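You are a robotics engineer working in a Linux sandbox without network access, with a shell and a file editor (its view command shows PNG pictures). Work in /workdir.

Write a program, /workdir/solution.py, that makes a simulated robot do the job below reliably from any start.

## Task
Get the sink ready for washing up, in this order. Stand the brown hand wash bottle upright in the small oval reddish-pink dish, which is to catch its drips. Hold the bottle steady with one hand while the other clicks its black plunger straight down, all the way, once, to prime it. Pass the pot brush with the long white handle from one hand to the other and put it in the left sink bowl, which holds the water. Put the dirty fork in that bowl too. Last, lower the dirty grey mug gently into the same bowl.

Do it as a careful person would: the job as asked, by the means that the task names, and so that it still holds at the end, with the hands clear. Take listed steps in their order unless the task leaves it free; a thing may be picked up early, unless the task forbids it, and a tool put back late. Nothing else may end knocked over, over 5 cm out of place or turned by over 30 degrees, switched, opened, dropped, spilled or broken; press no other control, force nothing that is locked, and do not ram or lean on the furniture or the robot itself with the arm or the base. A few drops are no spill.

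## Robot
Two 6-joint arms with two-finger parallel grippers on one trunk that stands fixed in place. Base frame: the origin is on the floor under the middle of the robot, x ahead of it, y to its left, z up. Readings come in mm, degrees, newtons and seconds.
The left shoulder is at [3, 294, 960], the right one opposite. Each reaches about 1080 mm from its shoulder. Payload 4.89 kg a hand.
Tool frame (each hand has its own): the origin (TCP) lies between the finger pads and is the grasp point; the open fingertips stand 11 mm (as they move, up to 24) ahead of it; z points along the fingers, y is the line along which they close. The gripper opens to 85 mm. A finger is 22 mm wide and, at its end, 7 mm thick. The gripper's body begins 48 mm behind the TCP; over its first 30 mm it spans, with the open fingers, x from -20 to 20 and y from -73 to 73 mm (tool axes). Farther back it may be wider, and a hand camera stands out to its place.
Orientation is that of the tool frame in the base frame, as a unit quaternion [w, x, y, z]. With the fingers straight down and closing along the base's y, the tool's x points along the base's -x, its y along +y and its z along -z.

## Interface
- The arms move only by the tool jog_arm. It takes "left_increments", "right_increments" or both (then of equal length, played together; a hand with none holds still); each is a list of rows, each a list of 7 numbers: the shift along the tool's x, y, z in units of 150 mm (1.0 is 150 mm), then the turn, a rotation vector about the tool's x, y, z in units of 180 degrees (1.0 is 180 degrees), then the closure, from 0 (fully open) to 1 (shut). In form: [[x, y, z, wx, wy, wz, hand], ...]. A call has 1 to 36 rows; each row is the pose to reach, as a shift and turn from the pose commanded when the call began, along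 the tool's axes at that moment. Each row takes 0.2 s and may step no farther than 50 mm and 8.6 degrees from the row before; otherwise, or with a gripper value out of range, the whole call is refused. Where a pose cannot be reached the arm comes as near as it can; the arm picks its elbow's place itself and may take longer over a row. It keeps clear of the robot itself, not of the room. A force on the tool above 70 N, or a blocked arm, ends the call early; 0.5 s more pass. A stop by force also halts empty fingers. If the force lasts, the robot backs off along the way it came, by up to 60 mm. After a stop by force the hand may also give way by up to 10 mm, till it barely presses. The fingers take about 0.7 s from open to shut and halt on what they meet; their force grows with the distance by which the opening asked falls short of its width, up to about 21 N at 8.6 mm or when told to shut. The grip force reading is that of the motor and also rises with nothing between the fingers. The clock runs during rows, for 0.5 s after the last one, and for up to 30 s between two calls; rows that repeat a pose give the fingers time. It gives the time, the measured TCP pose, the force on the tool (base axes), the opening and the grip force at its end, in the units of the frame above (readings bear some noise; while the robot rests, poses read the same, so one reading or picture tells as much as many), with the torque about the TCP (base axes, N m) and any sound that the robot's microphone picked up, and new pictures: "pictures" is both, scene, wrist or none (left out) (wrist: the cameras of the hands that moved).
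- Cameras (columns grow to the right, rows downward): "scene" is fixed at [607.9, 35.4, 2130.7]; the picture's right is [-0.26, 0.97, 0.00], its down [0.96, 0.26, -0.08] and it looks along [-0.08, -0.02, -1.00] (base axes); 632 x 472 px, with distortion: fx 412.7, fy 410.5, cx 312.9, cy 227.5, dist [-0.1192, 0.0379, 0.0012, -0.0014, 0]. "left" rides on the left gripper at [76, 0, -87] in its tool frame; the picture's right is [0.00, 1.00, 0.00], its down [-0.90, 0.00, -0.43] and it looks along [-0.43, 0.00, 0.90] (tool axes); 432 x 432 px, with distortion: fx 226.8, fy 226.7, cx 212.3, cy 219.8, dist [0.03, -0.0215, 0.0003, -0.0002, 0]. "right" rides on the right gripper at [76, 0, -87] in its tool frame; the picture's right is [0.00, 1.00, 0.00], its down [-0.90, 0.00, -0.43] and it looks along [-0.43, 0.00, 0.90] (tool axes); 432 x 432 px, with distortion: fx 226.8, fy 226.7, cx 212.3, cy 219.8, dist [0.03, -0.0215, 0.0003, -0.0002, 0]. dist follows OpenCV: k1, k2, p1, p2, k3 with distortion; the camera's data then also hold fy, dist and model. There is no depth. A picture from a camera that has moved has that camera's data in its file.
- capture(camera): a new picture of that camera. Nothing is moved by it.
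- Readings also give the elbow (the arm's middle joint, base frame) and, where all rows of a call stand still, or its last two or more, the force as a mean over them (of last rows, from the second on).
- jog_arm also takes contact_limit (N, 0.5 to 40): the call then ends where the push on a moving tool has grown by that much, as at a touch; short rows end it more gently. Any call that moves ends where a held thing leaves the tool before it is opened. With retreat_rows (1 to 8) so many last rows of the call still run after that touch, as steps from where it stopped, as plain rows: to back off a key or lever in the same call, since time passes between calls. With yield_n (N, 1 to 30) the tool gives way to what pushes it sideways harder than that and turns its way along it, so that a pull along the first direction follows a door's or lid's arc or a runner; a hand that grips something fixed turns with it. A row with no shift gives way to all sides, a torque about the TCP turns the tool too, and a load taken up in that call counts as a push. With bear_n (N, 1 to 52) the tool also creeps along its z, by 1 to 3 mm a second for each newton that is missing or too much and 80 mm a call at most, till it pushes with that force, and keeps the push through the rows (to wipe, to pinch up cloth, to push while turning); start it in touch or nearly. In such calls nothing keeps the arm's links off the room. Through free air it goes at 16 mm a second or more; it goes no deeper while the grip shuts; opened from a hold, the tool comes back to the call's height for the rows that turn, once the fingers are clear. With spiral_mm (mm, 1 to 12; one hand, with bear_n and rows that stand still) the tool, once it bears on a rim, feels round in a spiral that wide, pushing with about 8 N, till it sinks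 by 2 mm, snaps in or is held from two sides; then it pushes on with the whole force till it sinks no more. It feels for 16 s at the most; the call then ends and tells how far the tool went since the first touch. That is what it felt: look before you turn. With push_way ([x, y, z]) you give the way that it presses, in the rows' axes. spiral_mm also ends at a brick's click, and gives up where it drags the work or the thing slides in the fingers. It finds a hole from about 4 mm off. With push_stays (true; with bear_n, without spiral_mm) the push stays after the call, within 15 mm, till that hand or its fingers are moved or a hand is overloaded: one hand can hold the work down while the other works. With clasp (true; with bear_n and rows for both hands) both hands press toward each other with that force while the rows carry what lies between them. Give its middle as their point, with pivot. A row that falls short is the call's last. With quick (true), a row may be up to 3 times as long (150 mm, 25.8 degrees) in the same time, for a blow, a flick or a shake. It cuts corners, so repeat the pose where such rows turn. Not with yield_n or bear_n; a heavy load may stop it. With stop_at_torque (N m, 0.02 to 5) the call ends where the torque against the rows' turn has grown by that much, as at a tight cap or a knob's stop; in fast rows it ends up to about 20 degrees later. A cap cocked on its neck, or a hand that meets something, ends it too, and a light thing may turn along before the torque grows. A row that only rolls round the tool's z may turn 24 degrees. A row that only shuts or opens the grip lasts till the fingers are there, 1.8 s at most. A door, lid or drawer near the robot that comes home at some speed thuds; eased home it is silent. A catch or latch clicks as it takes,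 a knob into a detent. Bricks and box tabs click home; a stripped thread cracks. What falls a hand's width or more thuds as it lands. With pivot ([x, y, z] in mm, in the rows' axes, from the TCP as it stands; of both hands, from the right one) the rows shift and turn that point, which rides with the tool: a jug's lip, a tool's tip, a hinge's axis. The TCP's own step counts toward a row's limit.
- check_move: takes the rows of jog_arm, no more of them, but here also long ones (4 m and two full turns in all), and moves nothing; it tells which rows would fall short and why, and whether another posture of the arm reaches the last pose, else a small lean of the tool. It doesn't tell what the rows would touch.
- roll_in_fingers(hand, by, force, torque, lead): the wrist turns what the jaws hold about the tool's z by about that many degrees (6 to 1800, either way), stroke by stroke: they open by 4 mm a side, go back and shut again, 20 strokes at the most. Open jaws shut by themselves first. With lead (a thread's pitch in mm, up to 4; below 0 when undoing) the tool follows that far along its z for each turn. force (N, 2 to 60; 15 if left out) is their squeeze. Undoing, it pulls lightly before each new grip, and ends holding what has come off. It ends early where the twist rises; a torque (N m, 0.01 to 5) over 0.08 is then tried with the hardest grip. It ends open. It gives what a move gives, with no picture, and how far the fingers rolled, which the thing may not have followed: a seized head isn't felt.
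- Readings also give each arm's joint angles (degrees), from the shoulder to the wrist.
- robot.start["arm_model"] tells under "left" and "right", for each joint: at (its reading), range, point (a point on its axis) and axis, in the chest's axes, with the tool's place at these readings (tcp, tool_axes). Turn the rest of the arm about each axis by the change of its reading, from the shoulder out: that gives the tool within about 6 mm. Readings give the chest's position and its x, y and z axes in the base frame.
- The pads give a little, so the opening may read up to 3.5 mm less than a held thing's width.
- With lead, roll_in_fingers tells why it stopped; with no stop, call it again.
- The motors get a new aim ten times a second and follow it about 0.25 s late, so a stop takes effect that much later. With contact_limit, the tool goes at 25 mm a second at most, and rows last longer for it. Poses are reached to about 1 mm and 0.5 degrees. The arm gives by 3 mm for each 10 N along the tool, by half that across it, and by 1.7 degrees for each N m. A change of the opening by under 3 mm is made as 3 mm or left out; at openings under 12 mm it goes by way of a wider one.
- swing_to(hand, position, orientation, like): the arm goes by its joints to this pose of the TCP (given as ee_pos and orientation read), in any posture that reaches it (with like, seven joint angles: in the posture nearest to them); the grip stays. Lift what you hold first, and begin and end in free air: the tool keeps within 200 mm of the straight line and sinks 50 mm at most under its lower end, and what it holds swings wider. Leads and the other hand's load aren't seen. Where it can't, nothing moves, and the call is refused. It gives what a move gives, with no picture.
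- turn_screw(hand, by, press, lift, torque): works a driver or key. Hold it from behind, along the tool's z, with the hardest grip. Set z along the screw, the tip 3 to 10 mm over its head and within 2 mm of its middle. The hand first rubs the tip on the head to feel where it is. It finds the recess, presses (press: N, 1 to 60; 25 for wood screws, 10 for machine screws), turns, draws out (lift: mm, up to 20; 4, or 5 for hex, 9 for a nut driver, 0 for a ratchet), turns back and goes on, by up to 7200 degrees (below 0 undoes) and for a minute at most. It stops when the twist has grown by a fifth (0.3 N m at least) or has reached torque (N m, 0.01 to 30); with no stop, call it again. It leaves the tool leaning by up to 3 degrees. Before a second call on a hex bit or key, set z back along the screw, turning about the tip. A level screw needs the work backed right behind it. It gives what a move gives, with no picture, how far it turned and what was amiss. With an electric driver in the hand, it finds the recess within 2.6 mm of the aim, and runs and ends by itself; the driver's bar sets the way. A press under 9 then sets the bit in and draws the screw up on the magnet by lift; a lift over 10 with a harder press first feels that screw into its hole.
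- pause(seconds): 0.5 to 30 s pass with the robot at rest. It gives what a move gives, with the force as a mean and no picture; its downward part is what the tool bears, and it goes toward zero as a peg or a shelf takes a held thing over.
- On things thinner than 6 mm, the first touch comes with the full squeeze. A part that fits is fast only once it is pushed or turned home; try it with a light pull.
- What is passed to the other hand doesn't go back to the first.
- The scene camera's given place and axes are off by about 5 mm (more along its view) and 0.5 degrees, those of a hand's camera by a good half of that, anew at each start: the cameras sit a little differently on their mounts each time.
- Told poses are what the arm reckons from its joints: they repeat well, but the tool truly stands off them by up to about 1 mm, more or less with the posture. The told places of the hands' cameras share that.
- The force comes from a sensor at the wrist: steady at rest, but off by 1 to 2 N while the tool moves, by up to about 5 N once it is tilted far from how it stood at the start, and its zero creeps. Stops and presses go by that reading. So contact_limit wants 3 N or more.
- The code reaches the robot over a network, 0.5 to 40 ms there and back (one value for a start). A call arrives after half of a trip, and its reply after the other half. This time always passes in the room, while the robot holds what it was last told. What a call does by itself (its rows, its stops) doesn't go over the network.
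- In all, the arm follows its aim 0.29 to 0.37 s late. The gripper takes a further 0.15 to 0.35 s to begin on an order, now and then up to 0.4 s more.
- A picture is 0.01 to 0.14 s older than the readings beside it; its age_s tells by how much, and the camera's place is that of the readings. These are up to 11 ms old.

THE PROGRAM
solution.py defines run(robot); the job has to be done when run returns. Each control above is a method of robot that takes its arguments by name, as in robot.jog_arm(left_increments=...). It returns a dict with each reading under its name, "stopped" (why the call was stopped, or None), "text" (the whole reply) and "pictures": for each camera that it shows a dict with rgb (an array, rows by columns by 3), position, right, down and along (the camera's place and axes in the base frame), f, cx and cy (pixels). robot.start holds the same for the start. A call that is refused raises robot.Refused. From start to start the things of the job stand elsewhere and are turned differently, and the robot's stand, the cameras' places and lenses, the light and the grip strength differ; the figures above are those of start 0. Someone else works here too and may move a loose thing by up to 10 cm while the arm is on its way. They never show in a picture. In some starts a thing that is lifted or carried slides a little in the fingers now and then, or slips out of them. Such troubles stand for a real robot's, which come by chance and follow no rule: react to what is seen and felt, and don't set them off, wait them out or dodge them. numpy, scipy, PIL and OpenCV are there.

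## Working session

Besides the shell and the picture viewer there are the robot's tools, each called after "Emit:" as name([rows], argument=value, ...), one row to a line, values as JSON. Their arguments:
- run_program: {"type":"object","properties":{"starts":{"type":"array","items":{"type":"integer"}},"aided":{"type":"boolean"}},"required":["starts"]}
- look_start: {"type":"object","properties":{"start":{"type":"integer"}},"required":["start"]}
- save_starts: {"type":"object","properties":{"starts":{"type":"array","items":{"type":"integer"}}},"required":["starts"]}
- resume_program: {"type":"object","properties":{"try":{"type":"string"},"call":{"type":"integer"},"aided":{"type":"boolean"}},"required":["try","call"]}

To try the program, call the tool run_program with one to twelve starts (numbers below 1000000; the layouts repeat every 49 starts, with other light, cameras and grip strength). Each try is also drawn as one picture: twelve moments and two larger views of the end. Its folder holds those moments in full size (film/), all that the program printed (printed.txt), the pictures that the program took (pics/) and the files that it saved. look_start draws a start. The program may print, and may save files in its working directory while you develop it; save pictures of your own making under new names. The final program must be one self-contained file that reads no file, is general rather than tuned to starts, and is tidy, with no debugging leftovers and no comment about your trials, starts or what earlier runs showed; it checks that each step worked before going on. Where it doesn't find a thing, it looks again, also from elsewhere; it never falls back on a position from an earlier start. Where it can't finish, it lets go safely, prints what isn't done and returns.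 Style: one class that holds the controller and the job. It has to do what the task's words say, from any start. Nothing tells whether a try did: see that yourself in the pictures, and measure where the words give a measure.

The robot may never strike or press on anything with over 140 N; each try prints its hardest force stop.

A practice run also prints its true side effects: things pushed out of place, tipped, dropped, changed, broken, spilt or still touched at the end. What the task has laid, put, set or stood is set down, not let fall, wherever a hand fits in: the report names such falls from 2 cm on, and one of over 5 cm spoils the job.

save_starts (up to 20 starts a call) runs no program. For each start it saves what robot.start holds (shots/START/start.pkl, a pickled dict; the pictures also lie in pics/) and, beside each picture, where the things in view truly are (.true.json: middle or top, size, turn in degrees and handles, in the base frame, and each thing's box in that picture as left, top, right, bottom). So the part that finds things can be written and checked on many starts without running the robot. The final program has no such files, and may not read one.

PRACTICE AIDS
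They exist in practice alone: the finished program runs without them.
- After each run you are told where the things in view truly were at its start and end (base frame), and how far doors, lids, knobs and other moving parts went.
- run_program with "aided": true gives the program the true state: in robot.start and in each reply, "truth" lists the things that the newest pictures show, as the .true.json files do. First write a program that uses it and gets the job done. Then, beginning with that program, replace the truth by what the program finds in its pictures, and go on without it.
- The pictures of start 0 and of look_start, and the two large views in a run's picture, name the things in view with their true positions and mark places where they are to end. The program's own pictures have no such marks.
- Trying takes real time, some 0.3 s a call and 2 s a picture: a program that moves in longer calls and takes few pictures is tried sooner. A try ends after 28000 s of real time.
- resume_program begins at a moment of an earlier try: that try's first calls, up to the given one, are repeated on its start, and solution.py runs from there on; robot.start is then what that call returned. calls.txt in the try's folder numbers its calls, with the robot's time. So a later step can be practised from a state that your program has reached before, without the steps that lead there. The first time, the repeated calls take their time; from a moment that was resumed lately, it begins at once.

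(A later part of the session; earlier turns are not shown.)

View /workdir/v/end.png

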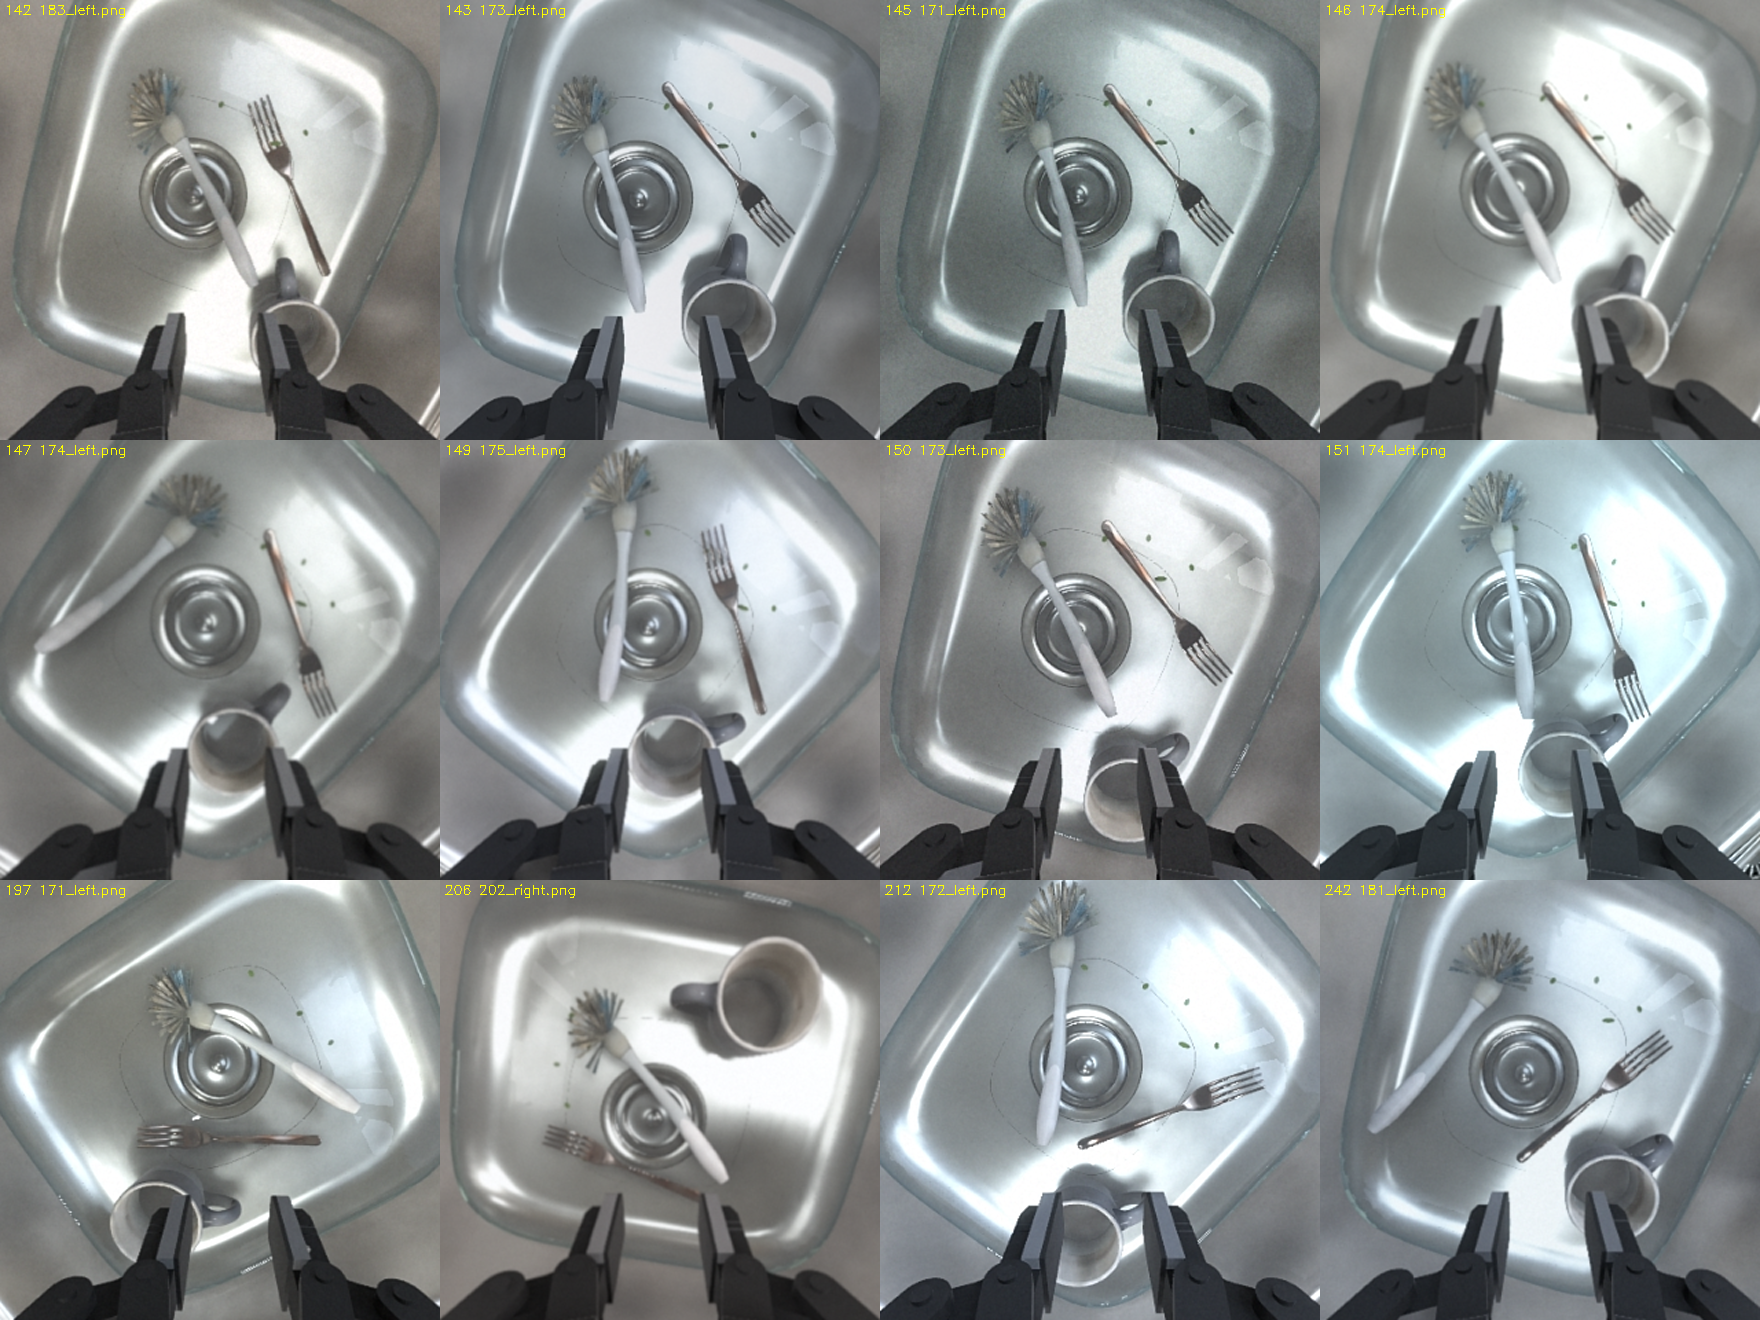

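```bash
cd /workdir && cat src/3_job.py | sed -n 1,420p
```

```text
# ------------------------------------------------------------------ the job

TRIES = 8
STANDOFF, HOVER = 85.0, 45.0
SAG = 30.0  # more room under the bottle, which can slide a long way down in the fingers before they lose it
FINGERS = slice(22, 54)  # among the spheres round an arm, its gripper and its load
FROM_ABOVE, FROM_THE_SIDE = (90, 75, 60), (35, 50, 20)  # dips of a camera's view, the best first
SURE_MATCH, FAIR_MATCH = 5.0, 2.0
LOOK_FIRST = {"mug": (-200, 610), "dish": (-250, 350), "bottle": (240, 170), "fork": (-270, -250), "brush": (-12, -420)}
GRIP_OPENING = {"bottle": 44.0, "brush": 40.0, "fork": 36.0, "mug": 32.0}
HELD_WIDTH = {"bottle": (19.0, 30.0), "brush": (4.0, 24.0), "fork": (1.5, 16.0), "mug": (1.5, 12.0)}


def grips(name):
    """Tool poses in the frame of a thing that take hold of it, and how awkward each is."""
    if name == "bottle":
        return collar_grips((0, 4, 8))
    if name == "mug":
        round_rim, lean, side = grid(np.arange(60, 301, 15), (-20, 0, 20), (-90, 90))
        return (turn("z", round_rim) @ shift(MUG_WALL, 0, MUG_HEIGHT - 17) @ pointing(side, 90 + lean),
                np.abs(lean) / 15)
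    if name == "fork":
        along, side, roll, lean = grid((2, -18, -38, -58), (0, 180), (-12, 0, 12), (-24, -12, 0, 12, 24))
        rise = 0.6 + 0.35 * np.abs(roll) + 0.12 * np.abs(lean)  # keeps the lowest corner of the fingers off the ground
        return (shift(0, 0, rise) @ handle_grips(along, side, roll, lean, fingertip(8)),
                (2 - along) / 10 + np.abs(roll) / 3 + np.abs(lean) / 6)
    along, side, roll, lean = grid((-50, -4, 24), (0, 180), (-32, -16, -8, 0, 8, 16, 32), (-24, -8, 0, 8, 16, 32))
    return (handle_grips(along, side, roll, lean, 12),
            np.abs(along + 4) / 8 + (180 - side) / 45 + (roll / 20) ** 2 + (lean / 24) ** 2)


def collar_grips(aheads):
    """Grips from the side that have the bottle's collar so far ahead of the TCP, and how awkward each is."""
    heading, dip, roll, ahead = grid(np.arange(0, 360, 7.5), (4, 12, 20), (0, 180), aheads)
    return shift(0, 0, COLLAR - 1) @ pointing(heading, dip, roll) @ shift(0, 0, -ahead), roll / 360 + ahead / 5


def handle_grips(along, side, roll, lean, ahead):
    """Grips from above on a handle that lies along x, `ahead` of the TCP, rolled round it and leaning along it."""
    return shift(along, 0, 0) @ turn("x", roll) @ turn("y", lean) @ pointing(side, 90) @ shift(0, 0, -ahead)


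class SinkJob:
    """The controller of both arms and the steps of the job."""

    def __init__(self, robot):
        self.robot = robot
        self.reading = robot.start
        self.random = np.random.default_rng(0)
        self.opening = dict.fromkeys(HANDS, OPEN)  # as last asked for
        self.load = dict.fromkeys(HANDS)           # name of the held thing and its pose in the tool frame
        self.things = {}                           # poses of the things that lie or stand somewhere
        self.booked = {}                           # poses that are kept free for things yet to come
        self.unseen = []                           # boxes to keep out of until they have been looked into
        self.mount = {}                            # how far each hand's camera sits off its told place
        self.rest = {}
        self.sink = np.eye(4)
        self.taker = None                          # the hand that the brush has been passed to
        self.failures = 0                          # of the step in hand

    # ---- readings

    def pose(self, hand):
        pose = shift(*self.reading[hand + "_ee_pos"])
        pose[:3, :3] = Rotation.from_quat(np.roll(self.reading[hand + "_orientation"], -1)).as_matrix()
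        return pose

    def joints(self, hand):
        return np.delete(self.reading[hand + "_joint angles"], 2)

    def width(self, hand):
        return self.reading[hand + "_width"]

    def force(self, hand):
        return np.array(self.reading[hand + "_contact_force"], float)

    def in_sink_frame(self, points):
        return apply(np.linalg.inv(self.sink), points)

    # ---- clearance and the choice of poses

    def riders(self, opening, load):
        """Spheres round a gripper and what it holds, in the tool frame."""
        spheres = gripper_spheres(opening)
        return np.vstack([spheres, carried(load[1], BULK[load[0]])]) if load else spheres

    def bulk(self, hand, tool=None, opening=None):
        """Spheres round an arm, where it stands or with the tool at the given pose."""
        tool, links = arm_frames(hand, self.joints(hand) if tool is None else arm_joints(hand, tool))
        riders = self.riders(self.width(hand), self.load[hand]) if opening is None else gripper_spheres(opening)
        return np.concatenate([links, carried(tool, riders)], -2)

    def gaps(self, hand, joints, opening, load=None, spare=(), partner=None):
        """Room round each sphere of an arm, its gripper and its load; things named in `spare` do not count."""
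        tool, links = arm_frames(hand, joints)
        body = np.concatenate([links[..., 2:, :], carried(tool, self.riders(opening, load))], -2)
        points, local = body[..., :3], self.in_sink_frame(body[..., :3])
        shy = {"brush": (0, 0, 0, 14)} if self.taker == OTHER[hand] else {}  # the first hand must not touch it again
        others = [carried(pose, BULK[name] + shy.get(name, 0)) for name, pose in self.things.items()
                  if name not in spare]
        room = np.min([kitchen_distance(local), box_distance(local, self.unseen), box_distance(points, STAND),
                       sphere_distance(points, self.bulk(OTHER[hand]) if partner is None else partner)], 0)
        if others:
            room = np.minimum(room, sphere_distance(points, np.vstack(others)))
        own = links[..., :16, :] + np.outer(np.arange(16) == 15, (0, 0, 0, 20))  # the forearm thickens at its end
        room[..., 19:] = np.minimum(room[..., 19:], sphere_distance(points[..., 19:, :], own))
        return room - body[..., 3]

    def strain(self, hand, tools, opening, load=None, spare=(), partner=None, resting=False):
        """A cost for tool poses that grows near obstacles and joint limits; infinite where they cannot be taken."""
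        joints = arm_joints(hand, tools)
        slack = posture_slack(joints, opening)
        cost = np.full(slack.shape, np.inf)
        able = slack > 1
        if able.any():
            gaps = self.gaps(hand, joints[able], opening, load, spare, partner)
            gaps[:, FINGERS] += 2 * min(self.failures, 4)  # they feel their way, and the room may have been misjudged
            if resting:
                gaps[:, -len(BULK[load[0]]):] += 12
            crowding = np.exp(-np.maximum(gaps, -20) / 12)
            total = 8 * crowding[:, :FINGERS.start].max(1) + 3 * length(crowding[:, FINGERS.start:])
            cost[able] = np.where(gaps.min(1) > -2.5, total + 4 * np.exp(-slack[able] / 8), np.inf)
        return cost

    def rest_bulk(self, hand):
        return self.bulk(hand, self.rest[hand], OPEN)

    def whim(self, shape):
        """Costs drawn by chance, so that a choice that has failed is not made again and again."""
        return self.random.uniform(0, min(self.failures, 4), shape)

    def effort(self, hand, tools):
        """A small cost for the way to these poses."""
        way = length((arm_joints(hand, tools) - self.joints(hand)) * JOINT_LEVER)
        return way / 1500 + self.whim(way.shape)

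    # ---- motion

    def play(self, hand, poses, **options):
        """Run the tool through the poses, one a row. Tells whether nothing stopped it."""
        base = self.pose(hand)
        for part in np.array_split(poses, (len(poses) + 35) // 36):
            steps = np.linalg.inv(base) @ part
            rows = np.c_[place_of(steps) / 150, Rotation.from_matrix(steps[:, :3, :3]).as_rotvec() / np.pi,
                         np.full(len(part), 1 - self.opening[hand] / OPEN)]
            self.reading = self.robot.jog_arm(**{hand + "_increments": rows.tolist()}, **options)
            if self.reading["stopped"] or apart(self.pose(hand), part[-1])[0] > 25:
                return False
            base = part[-1]
        return True

    def follow(self, hand, way, pace, **options):
        """Go along a fine chain of poses, at most `pace` mm a row."""
        return self.play(hand, paced(way, pace, arm_joints(hand, way)), **options)

    def line(self, hand, goal, pace=20.0, **options):
        """Go straight to a pose."""
        return self.follow(hand, blend(self.pose(hand), goal, [0, 1]), pace, **options)

    def feel(self, hand, goal, limit=4.0, pace=4.0):
        """Go slowly toward a pose and stop at a touch. Tells whether it got there untouched."""
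        return self.line(hand, goal, pace, contact_limit=limit)

    def set_fingers(self, hand, opening):
        if opening != self.opening[hand]:
            self.opening[hand] = opening
            self.play(hand, self.pose(hand)[None].repeat(2, 0))

    def route(self, hand, goal, margin):
        """A fine chain of tool poses on a clear way to the goal, or None.

        An empty hand is led by its joints. A loaded one is led through space, so that it turns about the
        vertical and its load stays over the counter.
        """
        start, load = self.pose(hand), self.load[hand]
        hangs = [load, ("bottle", load[1] @ shift(0, 0, -SAG))] if load and load[0] == "bottle" else [load]
        if load:
            change = goal[:3, :3] @ start[:3, :3].T
            twist = np.degrees(np.arctan2(change[1, 0] - change[0, 1], change[0, 0] + change[1, 1]))
            tilted = turn("z", -twist) @ goal
            wound = (arm_joints(hand, goal) - self.joints(hand)) @ [-1, 0, 0, 0, 0, 1] * SIDE[hand]
            twist += 360 * np.round((wound - twist) / 360) * (abs(start[2, 2]) > 0.8)
            scale = np.array([1, 1, 1, 3.5, 3.5 * apart(start, tilted)[1] + 1])
            ends = np.array([np.r_[place_of(start), 0, 0], np.r_[place_of(goal), twist, 1]]) * scale
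            spread = np.array([110, 110, 110, 130, 0])

            def posture(states):
                x, y, z, yaw, share = (states / scale).T
                tools = turn("z", yaw) @ blend(start, tilted, share)
                tools[:, :3, 3] = np.c_[x, y, z]
                return arm_joints(hand, tools)
        else:
            ends = np.array([arm_joints(hand, start), arm_joints(hand, goal)]) * JOINT_LEVER
            spread = np.array([170, 170, 170, 120, 90, 40])

            def posture(states):
                return states / JOINT_LEVER

        def room(joints):
            gaps = np.hstack([self.gaps(hand, joints, self.width(hand), hang) for hang in hangs])
            inland = np.full(len(joints), 999.0)
            if load:
                middle = apply(arm_frames(hand, joints)[0] @ load[1], np.array([MIDDLE[load[0]]]))
                inland = self.in_sink_frame(middle)[:, 0, 0] - COUNTER_EDGE - 30
            return np.c_[gaps, inland, 5 * posture_slack(joints, self.width(hand))]

        at_ends = room(posture(ends)) - 1

        def clear(states):
            near_ends = at_ends + 0.15 * np.maximum(length(states[:, None] - ends) - 10, 0)[..., None]
            return np.all(room(posture(states)) >= np.minimum(margin, near_ends.min(1)), 1)

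        def draw(count):
            between = ends[0] + self.random.uniform(-0.1, 1.1) * (ends[1] - ends[0])
            return between + self.random.normal(0, spread) * min(0.6 + count / 60, 2.5)

        way = connect(ends[0], ends[1], clear, draw)
        if way is None:
            return None
        states = np.vstack([np.linspace(a, b, int(length(b - a) / 6) + 2)[1:] for a, b in zip(way, way[1:])])
        return np.concatenate([[start], arm_frames(hand, posture(states))[0]])

    def travel(self, hand, goal):
        """Go to a pose round all obstacles. Tells whether it got there, with its load if it has one."""
        def arrived():
            distance, angle = apart(self.pose(hand), goal)
            return distance < 12 and angle < 3

        for margin in (30, 20, 12, 12):
            way = None if arrived() else self.route(hand, goal, margin)
            if way is None:
                continue
            self.play(hand, np.concatenate([paced(way, 28 if self.load[hand] else 44, arm_joints(hand, way)), [goal]]))
            if self.load[hand] and not self.holds(hand):
                return False
            if self.reading["stopped"]:
                behind = way[:np.argmin(np.add(*apart(way, self.pose(hand)))) + 1][:-16:-1]
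                self.follow(hand, np.concatenate([[self.pose(hand)], behind]), 15)
                return False
        return arrived()

    def park(self, hand):
        if not any(self.travel(hand, self.rest[hand]) for _ in range(3)):
            raise RuntimeError(f"the {hand} arm found no way back to its side")

    def back_off(self, hand, distance=STANDOFF):
        """Draw the hand back along its fingers."""
        self.line(hand, self.pose(hand) @ shift(0, 0, -distance), 12)

    def holds(self, hand):
        """Whether the fingers are shut on a load; one that has slipped out is struck off."""
        if self.load[hand] and self.width(hand) < 1:
            name, in_tool = self.load[hand]
            self.things[name], self.load[hand] = self.pose(hand) @ in_tool, None
            print(f"The {name} has slipped from the {hand} hand.")
        return self.load[hand] is not None

    def pinch(self, hand, name, pose):
        """Shut the fingers on a thing, and open them again unless it is as wide as it should be."""
        self.set_fingers(hand, 0.0)
        low, high = HELD_WIDTH[name]
        if low <= self.width(hand) <= high:
            self.load[hand] = name, np.linalg.inv(self.pose(hand)) @ pose
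            self.things.pop(name, None)
        else:
            self.set_fingers(hand, GRIP_OPENING[name])
        return self.holds(hand)

    # ---- looking

    def view(self, camera, screens=()):
        """A new picture, ready for matching; the arms and the given spheres hide what lies behind them."""
        picture = dict(self.robot.capture(camera=camera)["pictures"][camera])
        if camera in HANDS:
            picture["position"] = picture["position"] + self.pose(camera)[:3, :3] @ self.mount[camera]
        return prepare(picture, np.vstack([*(self.bulk(hand, opening=self.width(hand)) for hand in HANDS), *screens]))

    def look_at(self, hand, point, dips=FROM_ABOVE, along=(0, 0, 0), partner=None):
        """Bring a hand's camera to face a point with nothing in between, best `along` a line if one is given.

        Tells whether that could be done.
        """
        heading, dip, roll, distance = grid(np.arange(0, 360, 20), dips, (0, 180), (300, 375))
        camera = shift(*point) @ pointing(heading, dip, roll) @ shift(0, 0, -distance) @ turn("z", 90)
        tools = camera @ turn("x", -12) @ np.linalg.inv(CAMERA_MOUNT)
        sight = np.linspace(point, place_of(camera), 9, axis=1)[:, 2:]
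        free = np.minimum(kitchen_distance(self.in_sink_frame(sight)),
                          sphere_distance(sight, self.bulk(OTHER[hand], opening=self.width(OTHER[hand]))))
        cost = self.strain(hand, tools, self.width(hand), partner=partner) + self.effort(hand, tools) + distance / 150
        cost += np.abs(dip - dips[0]) / 30 + 4 * np.exp(-np.maximum(free.min(1), -20) / 20)
        cost -= 8 * np.abs(camera[:, :3, 2] @ along)
        return any(self.travel(hand, tools[i]) for i in np.argsort(cost)[:3] if np.isfinite(cost[i]))

    def last_place(self, name):
        """The x, y and heading in the sink frame at which a thing was last seen, or None."""
        return flat(np.linalg.inv(self.sink) @ self.things[name]) if name in self.things else None

    def spot(self, name, hand, around=None):
        """Seek a thing in a new picture, near its last place or widely round another. Tells whether it is there."""
        poses = {load[0]: self.pose(holder) @ load[1] for holder, load in self.load.items() if load} | self.things
        hiding = [carried(poses["bottle"], BULK["bottle"])] if name == "dish" and "bottle" in poses else []
        last = self.last_place(name)
        middle, reach = (last, 120) if around is None else (around, 220)
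        pose, match = locate(name, [self.view(hand, hiding)], self.sink, middle, reach, self.random, last,
                             self.last_place("dish"))
        stayed = pose is not None and last is not None and apart(pose, self.things[name])[0] < 12
        if match < (FAIR_MATCH if stayed else SURE_MATCH):
            return False
        if stayed and around is None and name in ("bottle", "mug"):  # from close by, their heading hardly shows
            pose[:3, :3] = self.things[name][:3, :3]
        self.things[name] = pose
        return True

    def watch(self, hand, point, ahead=()):
        """Let the other hand's camera face a hand's load from the side, clear of the tool poses that lie ahead."""
        sweep = np.vstack([self.bulk(hand, tool) for tool in (self.pose(hand), *ahead)])
        self.look_at(OTHER[hand], point, FROM_THE_SIDE, self.pose(hand)[:3, 1], sweep)

    def spot_load(self, hand):
        """Look with both hands' cameras how a load now sits in the fingers. Gives its pose."""
        name, in_tool = self.load[hand]
        seen, match = locate_held(name, [self.view(camera) for camera in HANDS], self.pose(hand), in_tool, self.random)
        if match > SURE_MATCH:
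            self.load[hand] = name, seen
        return self.pose(hand) @ self.load[hand][1]

    def search_for(self, name):
        """Look where a thing was last seen, then ever farther from there. Gives the hand that sees it, or None."""
        first = self.last_place(name)[:2] if name in self.things else np.array(LOOK_FIRST[name], float)
        places = np.transpose(grid((-250, -10, 230), np.arange(-650, 1100, 240)))
        places = places[np.isfinite(surface_height(*places.T))]
        for x, y in [first, *places[np.argsort(length(places - first))]]:
            height = np.nan_to_num(surface_height(x, y), nan=COUNTER) + MIDDLE[name][2]
            point = place_of(self.sink @ shift(x, y, height))
            for hand in HANDS if point[1] > 0 else HANDS[::-1]:
                self.park(OTHER[hand])
                dips = FROM_THE_SIDE if name == "bottle" and height > COUNTER else FROM_ABOVE
                if self.look_at(hand, point, dips) and self.spot(name, hand, (x, y)):
                    return hand
        self.things.pop(name, None)
        return None

    def find(self, name):
        hand = self.search_for(name)
        if hand is None:
            raise RuntimeError(f"the {name} is nowhere to be seen")
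        return hand

    def find_sink(self):
        for _ in range(3):
            views = [self.view(camera) for camera in (*HANDS, "scene")]
            self.sink, match = locate_sink(views, self.random)
            if match > 30:
                closer, match = locate_sink(views[:2], self.random, self.sink)
                self.sink = closer if match > 15 else self.sink
                return
            for hand in HANDS:
                self.line(hand, shift(-20, 70 * SIDE[hand], 30) @ self.pose(hand))
        raise RuntimeError("the sink is nowhere to be seen")

    def check_cameras(self):
        for hand in HANDS:
            picture = self.robot.start["pictures"][hand]
            offset, match = mount_error(picture, self.pose(hand), self.width(hand), self.random)
            self.mount[hand] = offset * (match > SURE_MATCH)

    def survey(self):
        """Find the sink, a resting pose for each arm at its own side, and the things of the job."""
        self.check_cameras()
        self.find_sink()
        for hand in HANDS:
            x, y, z = grid((250, 330), (480, 560, 640), (1280, 1380))
            tools = shift(x, SIDE[hand] * y, z) @ pointing(0, 90)
            self.rest[hand] = tools[np.argmin(self.strain(hand, tools, OPEN) + (640 - y) / 400 + z / 1000)]
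        self.unseen = [(COUNTER_EDGE + 15, WALL, -900, 1330, COUNTER, COUNTER + MUG_HEIGHT)]
        for name in ("mug", "dish", "bottle", "fork"):
            self.search_for(name)
        self.unseen = []

    # ---- taking hold and setting down

    def berths(self, name, aside=False):
        """Poses in which a thing may be set down, at its goal or aside on the counter, and how poor each is."""
        if aside:
            x, y, yaw = grid(np.arange(-260, 200, 50), np.arange(-600, 1100, 60), np.arange(0, 360, 30))
            poses = lying(name, np.c_[x, y, yaw])
            body = carried(poses, BULK[name])
            x, y = body[..., 0], body[..., 1]
            firm = np.isfinite(surface_height(x, y)) & (x > COUNTER_EDGE + 30) & (basin_inset(body) < -35)
            cost = np.where(firm.all(1), np.abs((self.sink @ poses)[:, 1, 3]) / 60, np.inf)
        elif name == "bottle":
            twist = np.arange(0, 360, 7.5)
            return (self.things["dish"] @ shift(0, 0, DISH_FLOOR) @ turn("z", twist),
                    (np.abs(wrap(twist, 180)) / 25) ** 1.5)
        else:
            steps = np.arange(-110, 111, 22)
            x, y, yaw, slant = grid(steps, steps, np.arange(0, 360, 15), (0, 10, 20, 29) if name == "brush" else 0)
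            afloat = np.maximum(WATER - 4, BOWL_FLOOR + 22 + 90 * np.sin(np.radians(slant)))
            poses = shift(x, y, afloat if name == "brush" else BOWL_FLOOR) @ turn("z", yaw) @ turn("y", slant)
            x, y, _, radius = carried(poses, BULK[name]).T
            inside = np.min(np.minimum(130 - np.abs(x), 145 - np.abs(y)) - radius, 0)
            cost = 2 * np.exp(-inside / 14) + slant / 5
        poses, cost = poses[cost < 18], cost[cost < 18]
        taken = [carried(np.linalg.inv(self.sink) @ pose, BULK[other])
                 for other, pose in [*self.things.items(), *self.booked.items()] if other != name]
        taken = np.vstack(taken + [DRAIN] * (name != "brush")) * (1, 1, 0, 1)
        body = carried(poses, BULK[name])
        room = np.min(sphere_distance(body[..., :3] * (1, 1, 0), taken) - body[..., 3], 1)
        return self.sink @ poses, cost + 4 * np.exp(-np.maximum(room, -30) / 14)

    def berth_strain(self, hand, load, tools, partner=None):
        """The strain of coming down to these tool poses with a load, and of drawing back without it."""
        opening, spare = GRIP_OPENING[load[0]], self.spared(load[0])
        total = self.strain(hand, tools, opening, load, spare, partner, resting=True)
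        able = np.isfinite(total)
        for clear in (shift(0, 0, HOVER) @ tools[able], tools[able] @ shift(0, 0, -STANDOFF)):
            total[able] += self.strain(hand, clear, opening, None, spare, partner) / 2
        return total
```

```bash
cd /workdir && ls runs/046_start151; sed -n 25,70p runs/046_start151/calls.txt | cut -c1-250
```

```text
calls.txt
film
film.png
pics
printed.txt
solution.py
25 66.7 s jog_arm
26 66.7 s capture
27 68.8 s jog_arm
28 70.3 s jog_arm
29 72.1 s jog_arm
30 81.8 s jog_arm
31 88.0 s jog_arm
32 88.0 s capture
33 88.2 s capture
34 89.2 s capture
35 92.1 s jog_arm
36 92.1 s capture
37 92.3 s capture
38 93.2 s capture
39 95.1 s jog_arm
40 97.8 s jog_arm
41 97.8 s capture
42 98.0 s capture
43 98.9 s capture
44 100.8 s jog_arm
45 103.2 s jog_arm
46 108.9 s jog_arm
47 113.1 s jog_arm
48 115.5 s jog_arm
49 115.5 s capture
50 116.0 s capture
51 116.2 s capture
52 116.7 s capture
53 122.8 s jog_arm
54 127.7 s jog_arm
55 132.1 s jog_arm
56 132.1 s capture
57 136.1 s jog_arm
58 136.1 s capture
59 139.2 s jog_arm
60 139.2 s capture
61 141.2 s jog_arm
62 143.2 s jog_arm
63 146.6 s jog_arm
64 149.0 s jog_arm
65 152.6 s jog_arm
66 155.2 s jog_arm
67 158.6 s jog_arm
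68 160.0 s jog_arm
69 162.4 s jog_arm
70 175.4 s jog_arm
```

```bash
cd /workdir && cat src/3_job.py | sed -n 420,900p
```

```text
        return total

    def best_berth(self, hand, load, berths, shunned=()):
        """The tool pose that best sets a load down in one of the berths, unlike the shunned ones, and its cost."""
        tools, partner = berths[0] @ np.linalg.inv(load[1]), self.rest_bulk(OTHER[hand])
        cost = berths[1] + self.effort(hand, tools)
        for distance, angle in (apart(tools, tool) for tool in shunned):
            cost = cost + 4 * (distance < 50) + 8 * (angle < 25)
        best, total = cheapest(cost, lambda part: self.berth_strain(hand, load, tools[part], partner), 150)
        return (None, total) if best is None else (tools[best], total)

    @staticmethod
    def spared(name):
        """The things that are no obstacle while this one is handled."""
        return ("bottle", "dish") if name == "bottle" else (name,)

    def berth_cost(self, name, aside=False):
        """A function of a hand and its grip that tells how well the thing could then be set down."""
        berths = self.berths(name, aside)
        return lambda hand, hold: self.best_berth(hand, (name, np.linalg.inv(hold)), berths)[1]

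    def best_grip(self, name, hands, onward, among=None):
        """The hand and the grip that suit both the thing's place and the `onward` cost of what follows."""
        holds, awkward = among or grips(name)
        tools, spare = self.things[name] @ holds, self.spared(name)
        costs, choices = [], []
        for hand in hands:
            cost = awkward + self.effort(hand, tools)
            for back, weight in ((0, 1.0), (STANDOFF / 2, 0.5), (STANDOFF, 0.5)):
                cost += weight * self.strain(hand, tools @ shift(0, 0, -back), GRIP_OPENING[name], None, spare,
                                             self.rest_bulk(OTHER[hand]))
            shortlist = np.argsort(cost)[:30]
            costs += list(cost[shortlist])
            choices += [(hand, hold) for hold in holds[shortlist]]
        best, _ = cheapest(np.array(costs), lambda part: onward(*choices[part[0]]))
        return (None, None) if best is None else choices[best]

    def grasp(self, name, hand, hold):
        """Shut a hand on a thing, looking again on the last stretch. Tells whether it holds it."""
        if hand is None:
            print(f"No hand can get at the {name} where it seems to be.")
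            return False
        planned = self.things[name]

        def still_there():
            return self.spot(name, hand) and max(np.divide(apart(planned, self.things[name]), (18, 12))) < 1

        self.park(OTHER[hand])
        self.set_fingers(hand, GRIP_OPENING[name])
        if not self.travel(hand, planned @ hold @ shift(0, 0, -STANDOFF)):
            return False
        for back in (0.45 * STANDOFF, 0.0):
            if not still_there():
                break
            untouched = self.feel(hand, self.things[name] @ hold @ shift(0, 0, -back), limit=6)
        else:
            if still_there() and apart(self.pose(hand), self.things[name] @ hold)[0] < 9:
                if not untouched:
                    self.back_off(hand, 1.5)
                if self.pinch(hand, name, self.things[name]):
                    return True
        self.back_off(hand, STANDOFF + place_of(np.linalg.inv(planned @ hold) @ self.pose(hand))[2])
        return False

    def lift(self, name, hand, hold):
        """Take hold of a thing and lift it. Tells whether it came along."""
        if self.grasp(name, hand, hold):
            self.line(hand, shift(0, 0, 14) @ self.pose(hand), 5)
            if self.holds(hand):
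                self.back_off(hand, 50)
        return self.holds(hand)

    def put_down(self, hand, aside=False):
        """Carry the load to a berth and let go of it there. Tells whether it did; if not, the load has slipped out.

        A load that comes to rest too high may stand on something, and is taken to another berth. If it rests
        just as high there, it has slid down in the fingers.
        """
        name, shunned, leeway = self.load[hand][0], [], 9.0
        hover, into_dish = HOVER + SAG * (name == "bottle"), name == "bottle" and not aside
        while self.holds(hand):
            self.park(OTHER[hand])
            goal, _ = self.best_berth(hand, self.load[hand], self.berths(name, aside), shunned)
            if goal is None or len(shunned) == TRIES:
                raise RuntimeError(f"there is no place within reach for the {name}")
            shunned.append(goal)
            if not self.travel(hand, shift(0, 0, hover) @ goal):
                continue
            aim = self.guide_bottle(hand, goal) if into_dish else goal
            if aim is not None and self.lower(hand, aim):
                height = place_of(self.pose(hand) - aim)[2]
                if self.bottle_sits(hand) if into_dish else height < leeway:
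                    self.release(hand)
                    return True
                leeway = height + 4
            self.line(hand, shift(0, 0, max(hover - place_of(self.pose(hand) - goal)[2], 15)) @ self.pose(hand), 8)
        return False

    def guide_bottle(self, hand, goal):
        """Bring the bottle upright close over the dish, with both in view. Gives the tool pose that sets it down.

        Gives None where the dish has been moved or the bottle sits so that this takes a new plan.
        """
        berth = goal @ self.load[hand][1]
        self.watch(hand, place_of(berth) + [0, 0, 70], (goal, goal @ shift(0, 0, -STANDOFF)))
        for height in (HOVER - 10, 20):
            if not self.holds(hand):
                return None
            self.spot_load(hand)
            self.spot("dish", OTHER[hand])
            offset = place_of(self.things["dish"] - berth) * (1, 1, 0)
            goal = shift(*offset) @ berth @ np.linalg.inv(self.load[hand][1])
            if length(offset) > 20 or np.isinf(self.berth_strain(hand, self.load[hand], goal[None])[0]):
                return None
            self.line(hand, shift(0, 0, height) @ goal, 5)
        return goal

    def bottle_sits(self, hand):
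        """Whether the held bottle is seen to stand upright on the floor of the dish."""
        bottle = self.spot_load(hand)
        self.spot("dish", OTHER[hand])
        offset = place_of(bottle - self.things["dish"] @ shift(0, 0, DISH_FLOOR))
        return length(offset[:2]) < 15 and offset[2] < 9 and bottle[2, 2] > np.cos(np.radians(6))

    def lower(self, hand, goal):
        """Lower the load toward its berth till it comes to rest. Tells whether it is still held."""
        afloat = self.load[hand][0] == "brush" and place_of(goal)[2] < COUNTER
        for _ in range(2):
            self.feel(hand, shift(0, 0, 0 if afloat else -12) @ goal, pace=3)
            if not self.holds(hand) or place_of(self.pose(hand) - goal)[2] < 4:
                break
        return self.holds(hand)

    def release(self, hand):
        name, in_tool = self.load[hand]
        self.things[name], self.load[hand] = self.pose(hand) @ in_tool, None
        self.set_fingers(hand, GRIP_OPENING[name])
        self.back_off(hand)

    def move(self, name, aside=False):
        """Find a thing, take it to its berth and set it down. Tells whether that went well."""
        self.find(name)
        hand, hold = self.best_grip(name, HANDS, self.berth_cost(name, aside))
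        return self.lift(name, hand, hold) and self.put_down(hand, aside)

    # ---- the steps

    def bottle_in_dish(self):
        if not self.spot("dish", self.find("bottle")):
            self.find("dish")
        return length(place_of(self.things["bottle"] - self.things["dish"])[:2]) < 18

    def stand_bottle(self):
        self.find("dish")
        return self.move("bottle") and self.bottle_in_dish()

    def keep_bottle_standing(self):
        return self.bottle_in_dish() or self.stand_bottle()

    def presses(self, holder, hold, bottle):
        """Tool poses of the other hand with its shut fingertips on the plunger, and their cost."""
        heading, dip = grid(np.arange(0, 360, 15), (90, 80, 70))
        tools = shift(*place_of(bottle @ shift(0, 0, PUMP_TOP))) @ pointing(heading, dip) @ shift(0, 0, -fingertip(0))
        partner = self.bulk(holder, bottle @ hold, 26.0)
        strain = sum(self.strain(OTHER[holder], shift(0, 0, rise) @ tools, 0.0, None, ("bottle",), partner)
                     for rise in (-PUMP_STROKE, 50))
        return tools, strain + (90 - dip) / 5

    def press(self, holder):
        """Push the plunger of the held bottle down with the other hand. Tells whether it went all the way."""
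        presser, in_tool = OTHER[holder], self.load[holder][1]
        tools, cost = self.presses(holder, np.linalg.inv(in_tool), self.pose(holder) @ in_tool)
        touch = tools[np.argmin(cost + self.effort(presser, tools))]
        self.set_fingers(presser, 0.0)
        if not self.travel(presser, shift(0, 0, 50) @ touch):
            return False
        self.line(presser, shift(0, 0, 3) @ touch, 6)
        idle, downward = self.force(presser), -self.pose(presser)[2, :3]
        self.play(presser, self.pose(presser)[None].repeat(15, 0), bear_n=26, push_way=downward.tolist())
        depth, push = place_of(touch - self.pose(presser))[2], (self.force(presser) - idle)[2]
        self.line(presser, shift(0, 0, 50) @ touch, 8)
        return -3 < depth - PUMP_STROKE < 8 and push > 18

    def prime_pump(self):
        if not self.keep_bottle_standing():
            return False
        bottle = self.things["bottle"]
        holder, hold = self.best_grip("bottle", HANDS, lambda hand, hold: self.presses(hand, hold, bottle)[1].min(),
                                      collar_grips(8))  # a shallow grip leaves the nozzle room to go down
        if not self.grasp("bottle", holder, hold):
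            return False
        try:
            pressed = self.press(holder)
            self.park(OTHER[holder])
        finally:
            self.release(holder)
        return pressed

    def tail_grips(self, taker):
        """The grips with which a hand may take the brush over by its tail, and their cost up to its berth."""
        roll, lean = grid((-15, 0, 15), (-10, -22, -34, -46, -58))
        holds, onward = handle_grips(-78, 0, roll, lean, 5), self.berth_cost("brush")
        return holds, np.abs(roll) / 30 + np.abs(lean) / 40 + [onward(taker, hold) for hold in holds]

    def taking_strain(self, giver, tool, brush, holds):
        """The strain of each of the other hand's grips on a brush that a hand holds out."""
        partner = np.vstack([self.bulk(giver, tool, 15.0), carried(brush, BULK["brush"][-2:])])
        return sum(self.strain(OTHER[giver], brush @ holds @ shift(0, 0, -back), GRIP_OPENING["brush"], None,
                               ("brush",), partner) for back in (0, STANDOFF))

    def best_meeting(self, giver, in_tool, holds, onward):
        """The tool pose in which a hand best holds the brush out to the other one, and its cost."""
        middle = np.clip(self.in_sink_frame(np.zeros((1, 3)))[0, 1], -60, 400)
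        x, y, z, yaw = grid((-190, -110), np.arange(middle + 90, min(middle - 100, 0), -90), (1000, 1110),
                            np.arange(0, 360, 20))
        brushes = self.sink @ shift(x, y, z) @ turn("z", yaw)
        tools = brushes @ np.linalg.inv(in_tool)
        cost = self.strain(giver, tools, 15.0, ("brush", in_tool), ("brush",), self.rest_bulk(OTHER[giver]))
        drawn_back = arm_joints(giver, tools @ shift(0, 0, -STANDOFF))
        cost[posture_slack(drawn_back, GRIP_OPENING["brush"]) < 1] = np.inf
        cost += length(np.c_[x + 110, y, z - 1000]) / 80 + self.whim(len(cost))  # best low over the bowl, as it drips

        def taking(part):
            return np.min(onward - onward.min() + self.taking_strain(giver, tools[part[0]], brushes[part[0]], holds))

        best, total = cheapest(cost + onward.min(), taking)
        return (None, total) if best is None else (tools[best], total)

    def pass_brush(self, giver):
        """Hand the brush over in the air. Tells whether the other hand has it.

        If not, it has slipped out, or it sat so badly in the fingers that it has been laid down for a new grip.
        """
        taker = OTHER[giver]
        self.set_fingers(taker, GRIP_OPENING["brush"])
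        takes = self.tail_grips(taker)
        for _ in range(2):
            self.park(taker)
            meeting, _ = self.best_meeting(giver, self.load[giver][1], *takes)
            if meeting is not None and self.travel(giver, meeting) and self.take_over(giver, *takes):
                self.taker, self.load[giver] = taker, None
                self.set_fingers(giver, GRIP_OPENING["brush"])
                self.back_off(giver)
                self.park(giver)
                return self.holds(taker)
            if not self.holds(giver):
                return False
        self.put_down(giver, aside=True)
        return False

    def take_over(self, giver, holds, onward):
        """Let the other hand look how the brush is held out, and shut on its tail. Tells whether it has a hold."""
        taker = OTHER[giver]
        self.watch(giver, place_of(self.pose(giver)))
        if not self.holds(giver):
            return False
        brush = self.spot_load(giver)
        cost = onward + self.taking_strain(giver, self.pose(giver), brush, holds)
        tool = brush @ holds[np.argmin(cost)]
        if np.isinf(cost.min()) or not self.travel(taker, tool @ shift(0, 0, -STANDOFF)):
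            return False
        self.feel(taker, tool, limit=6)
        if apart(self.pose(taker), tool)[0] < 8 and self.pinch(taker, "brush", brush):
            return True
        self.line(taker, tool @ shift(0, 0, -STANDOFF), 12)
        return False

    def book_mug_berth(self):
        """Keep the best place for the mug free of the brush and the fork."""
        if "mug" in self.things:
            hand, hold = self.best_grip("mug", HANDS, self.berth_cost("mug"))
            if hand:
                in_tool = np.linalg.inv(hold)
                self.booked["mug"] = self.best_berth(hand, ("mug", in_tool), self.berths("mug"))[0] @ in_tool

    def move_brush(self):
        if self.taker:  # it slipped out after the pass, and must not go back to the first hand
            return self.put_in_bowl("brush", [self.taker])
        self.book_mug_berth()
        self.find("brush")
        takes = {hand: self.tail_grips(OTHER[hand]) for hand in HANDS}
        giver, hold = self.best_grip("brush", HANDS,
                                     lambda hand, hold: self.best_meeting(hand, np.linalg.inv(hold), *takes[hand])[1])
        if giver is None:  # only the hand that must take it over gets at it: that one first lays it out for the other
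            self.move("brush", aside=True)
            return False
        return (self.lift("brush", giver, hold) and self.pass_brush(giver) and self.put_down(self.taker)
                and self.settled("brush", self.taker))

    def put_in_bowl(self, name, hands=HANDS):
        """Set a thing down in the left bowl. One that has slipped into it is taken up again and set down."""
        finder = self.find(name)
        slipped_in = self.in_bowl(name) and self.settled(name, finder)
        hand, hold = self.best_grip(name, hands, self.berth_cost(name))
        if hand is None and slipped_in:
            print(f"The {name} has slipped into the left bowl, and no hand can get at it to set it down anew.")
            return True
        return self.lift(name, hand, hold) and self.put_down(hand) and self.settled(name, hand)

    def in_bowl(self, name):
        return name in self.things and bowl_inset(self.last_place(name), "left") > 0

    def settled(self, name, hand):
        """Look into the left bowl to see how its contents have settled. Tells whether the thing is among them."""
        if self.look_at(hand, place_of(self.sink) + [0, 0, WATER]):
            for thing in filter(self.in_bowl, ("brush", "fork", "mug")):
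                self.spot(thing, hand)
        return self.in_bowl(name)

    def let_go(self):
        """Set down whatever is still held, on the counter or else on what lies below it."""
        for hand in HANDS:
            with contextlib.suppress(RuntimeError):
                if self.load[hand]:
                    self.put_down(hand, aside=True)
            if self.load[hand]:
                self.feel(hand, shift(0, 0, BOWL_FLOOR - place_of(self.pose(hand))[2]) @ self.pose(hand))
                self.release(hand)

    def run(self):
        steps = [("stand the bottle in the dish", self.stand_bottle),
                 ("prime the pump", self.prime_pump),
                 ("pass the brush into the left bowl", self.move_brush),
                 ("put the fork into the left bowl", lambda: self.put_in_bowl("fork")),
                 ("lower the mug into the left bowl", lambda: self.put_in_bowl("mug")),
                 ("see that the bottle still stands in the dish", self.keep_bottle_standing)]
        try:
            self.survey()
            while steps:
                if steps[0][1]():
                    print("Done:", steps.pop(0)[0])
                    self.failures = 0
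                elif self.failures < TRIES:
                    self.failures += 1
                else:
                    raise RuntimeError("try after try has failed")
            for hand in HANDS:
                self.park(hand)
        except (RuntimeError, self.robot.Refused) as trouble:
            print(f"Stopped: {trouble}.")
            print("Not done:", "; ".join(words for words, _ in steps) or "clearing the hands away")
            self.let_go()


def run(robot):
    SinkJob(robot).run()
```

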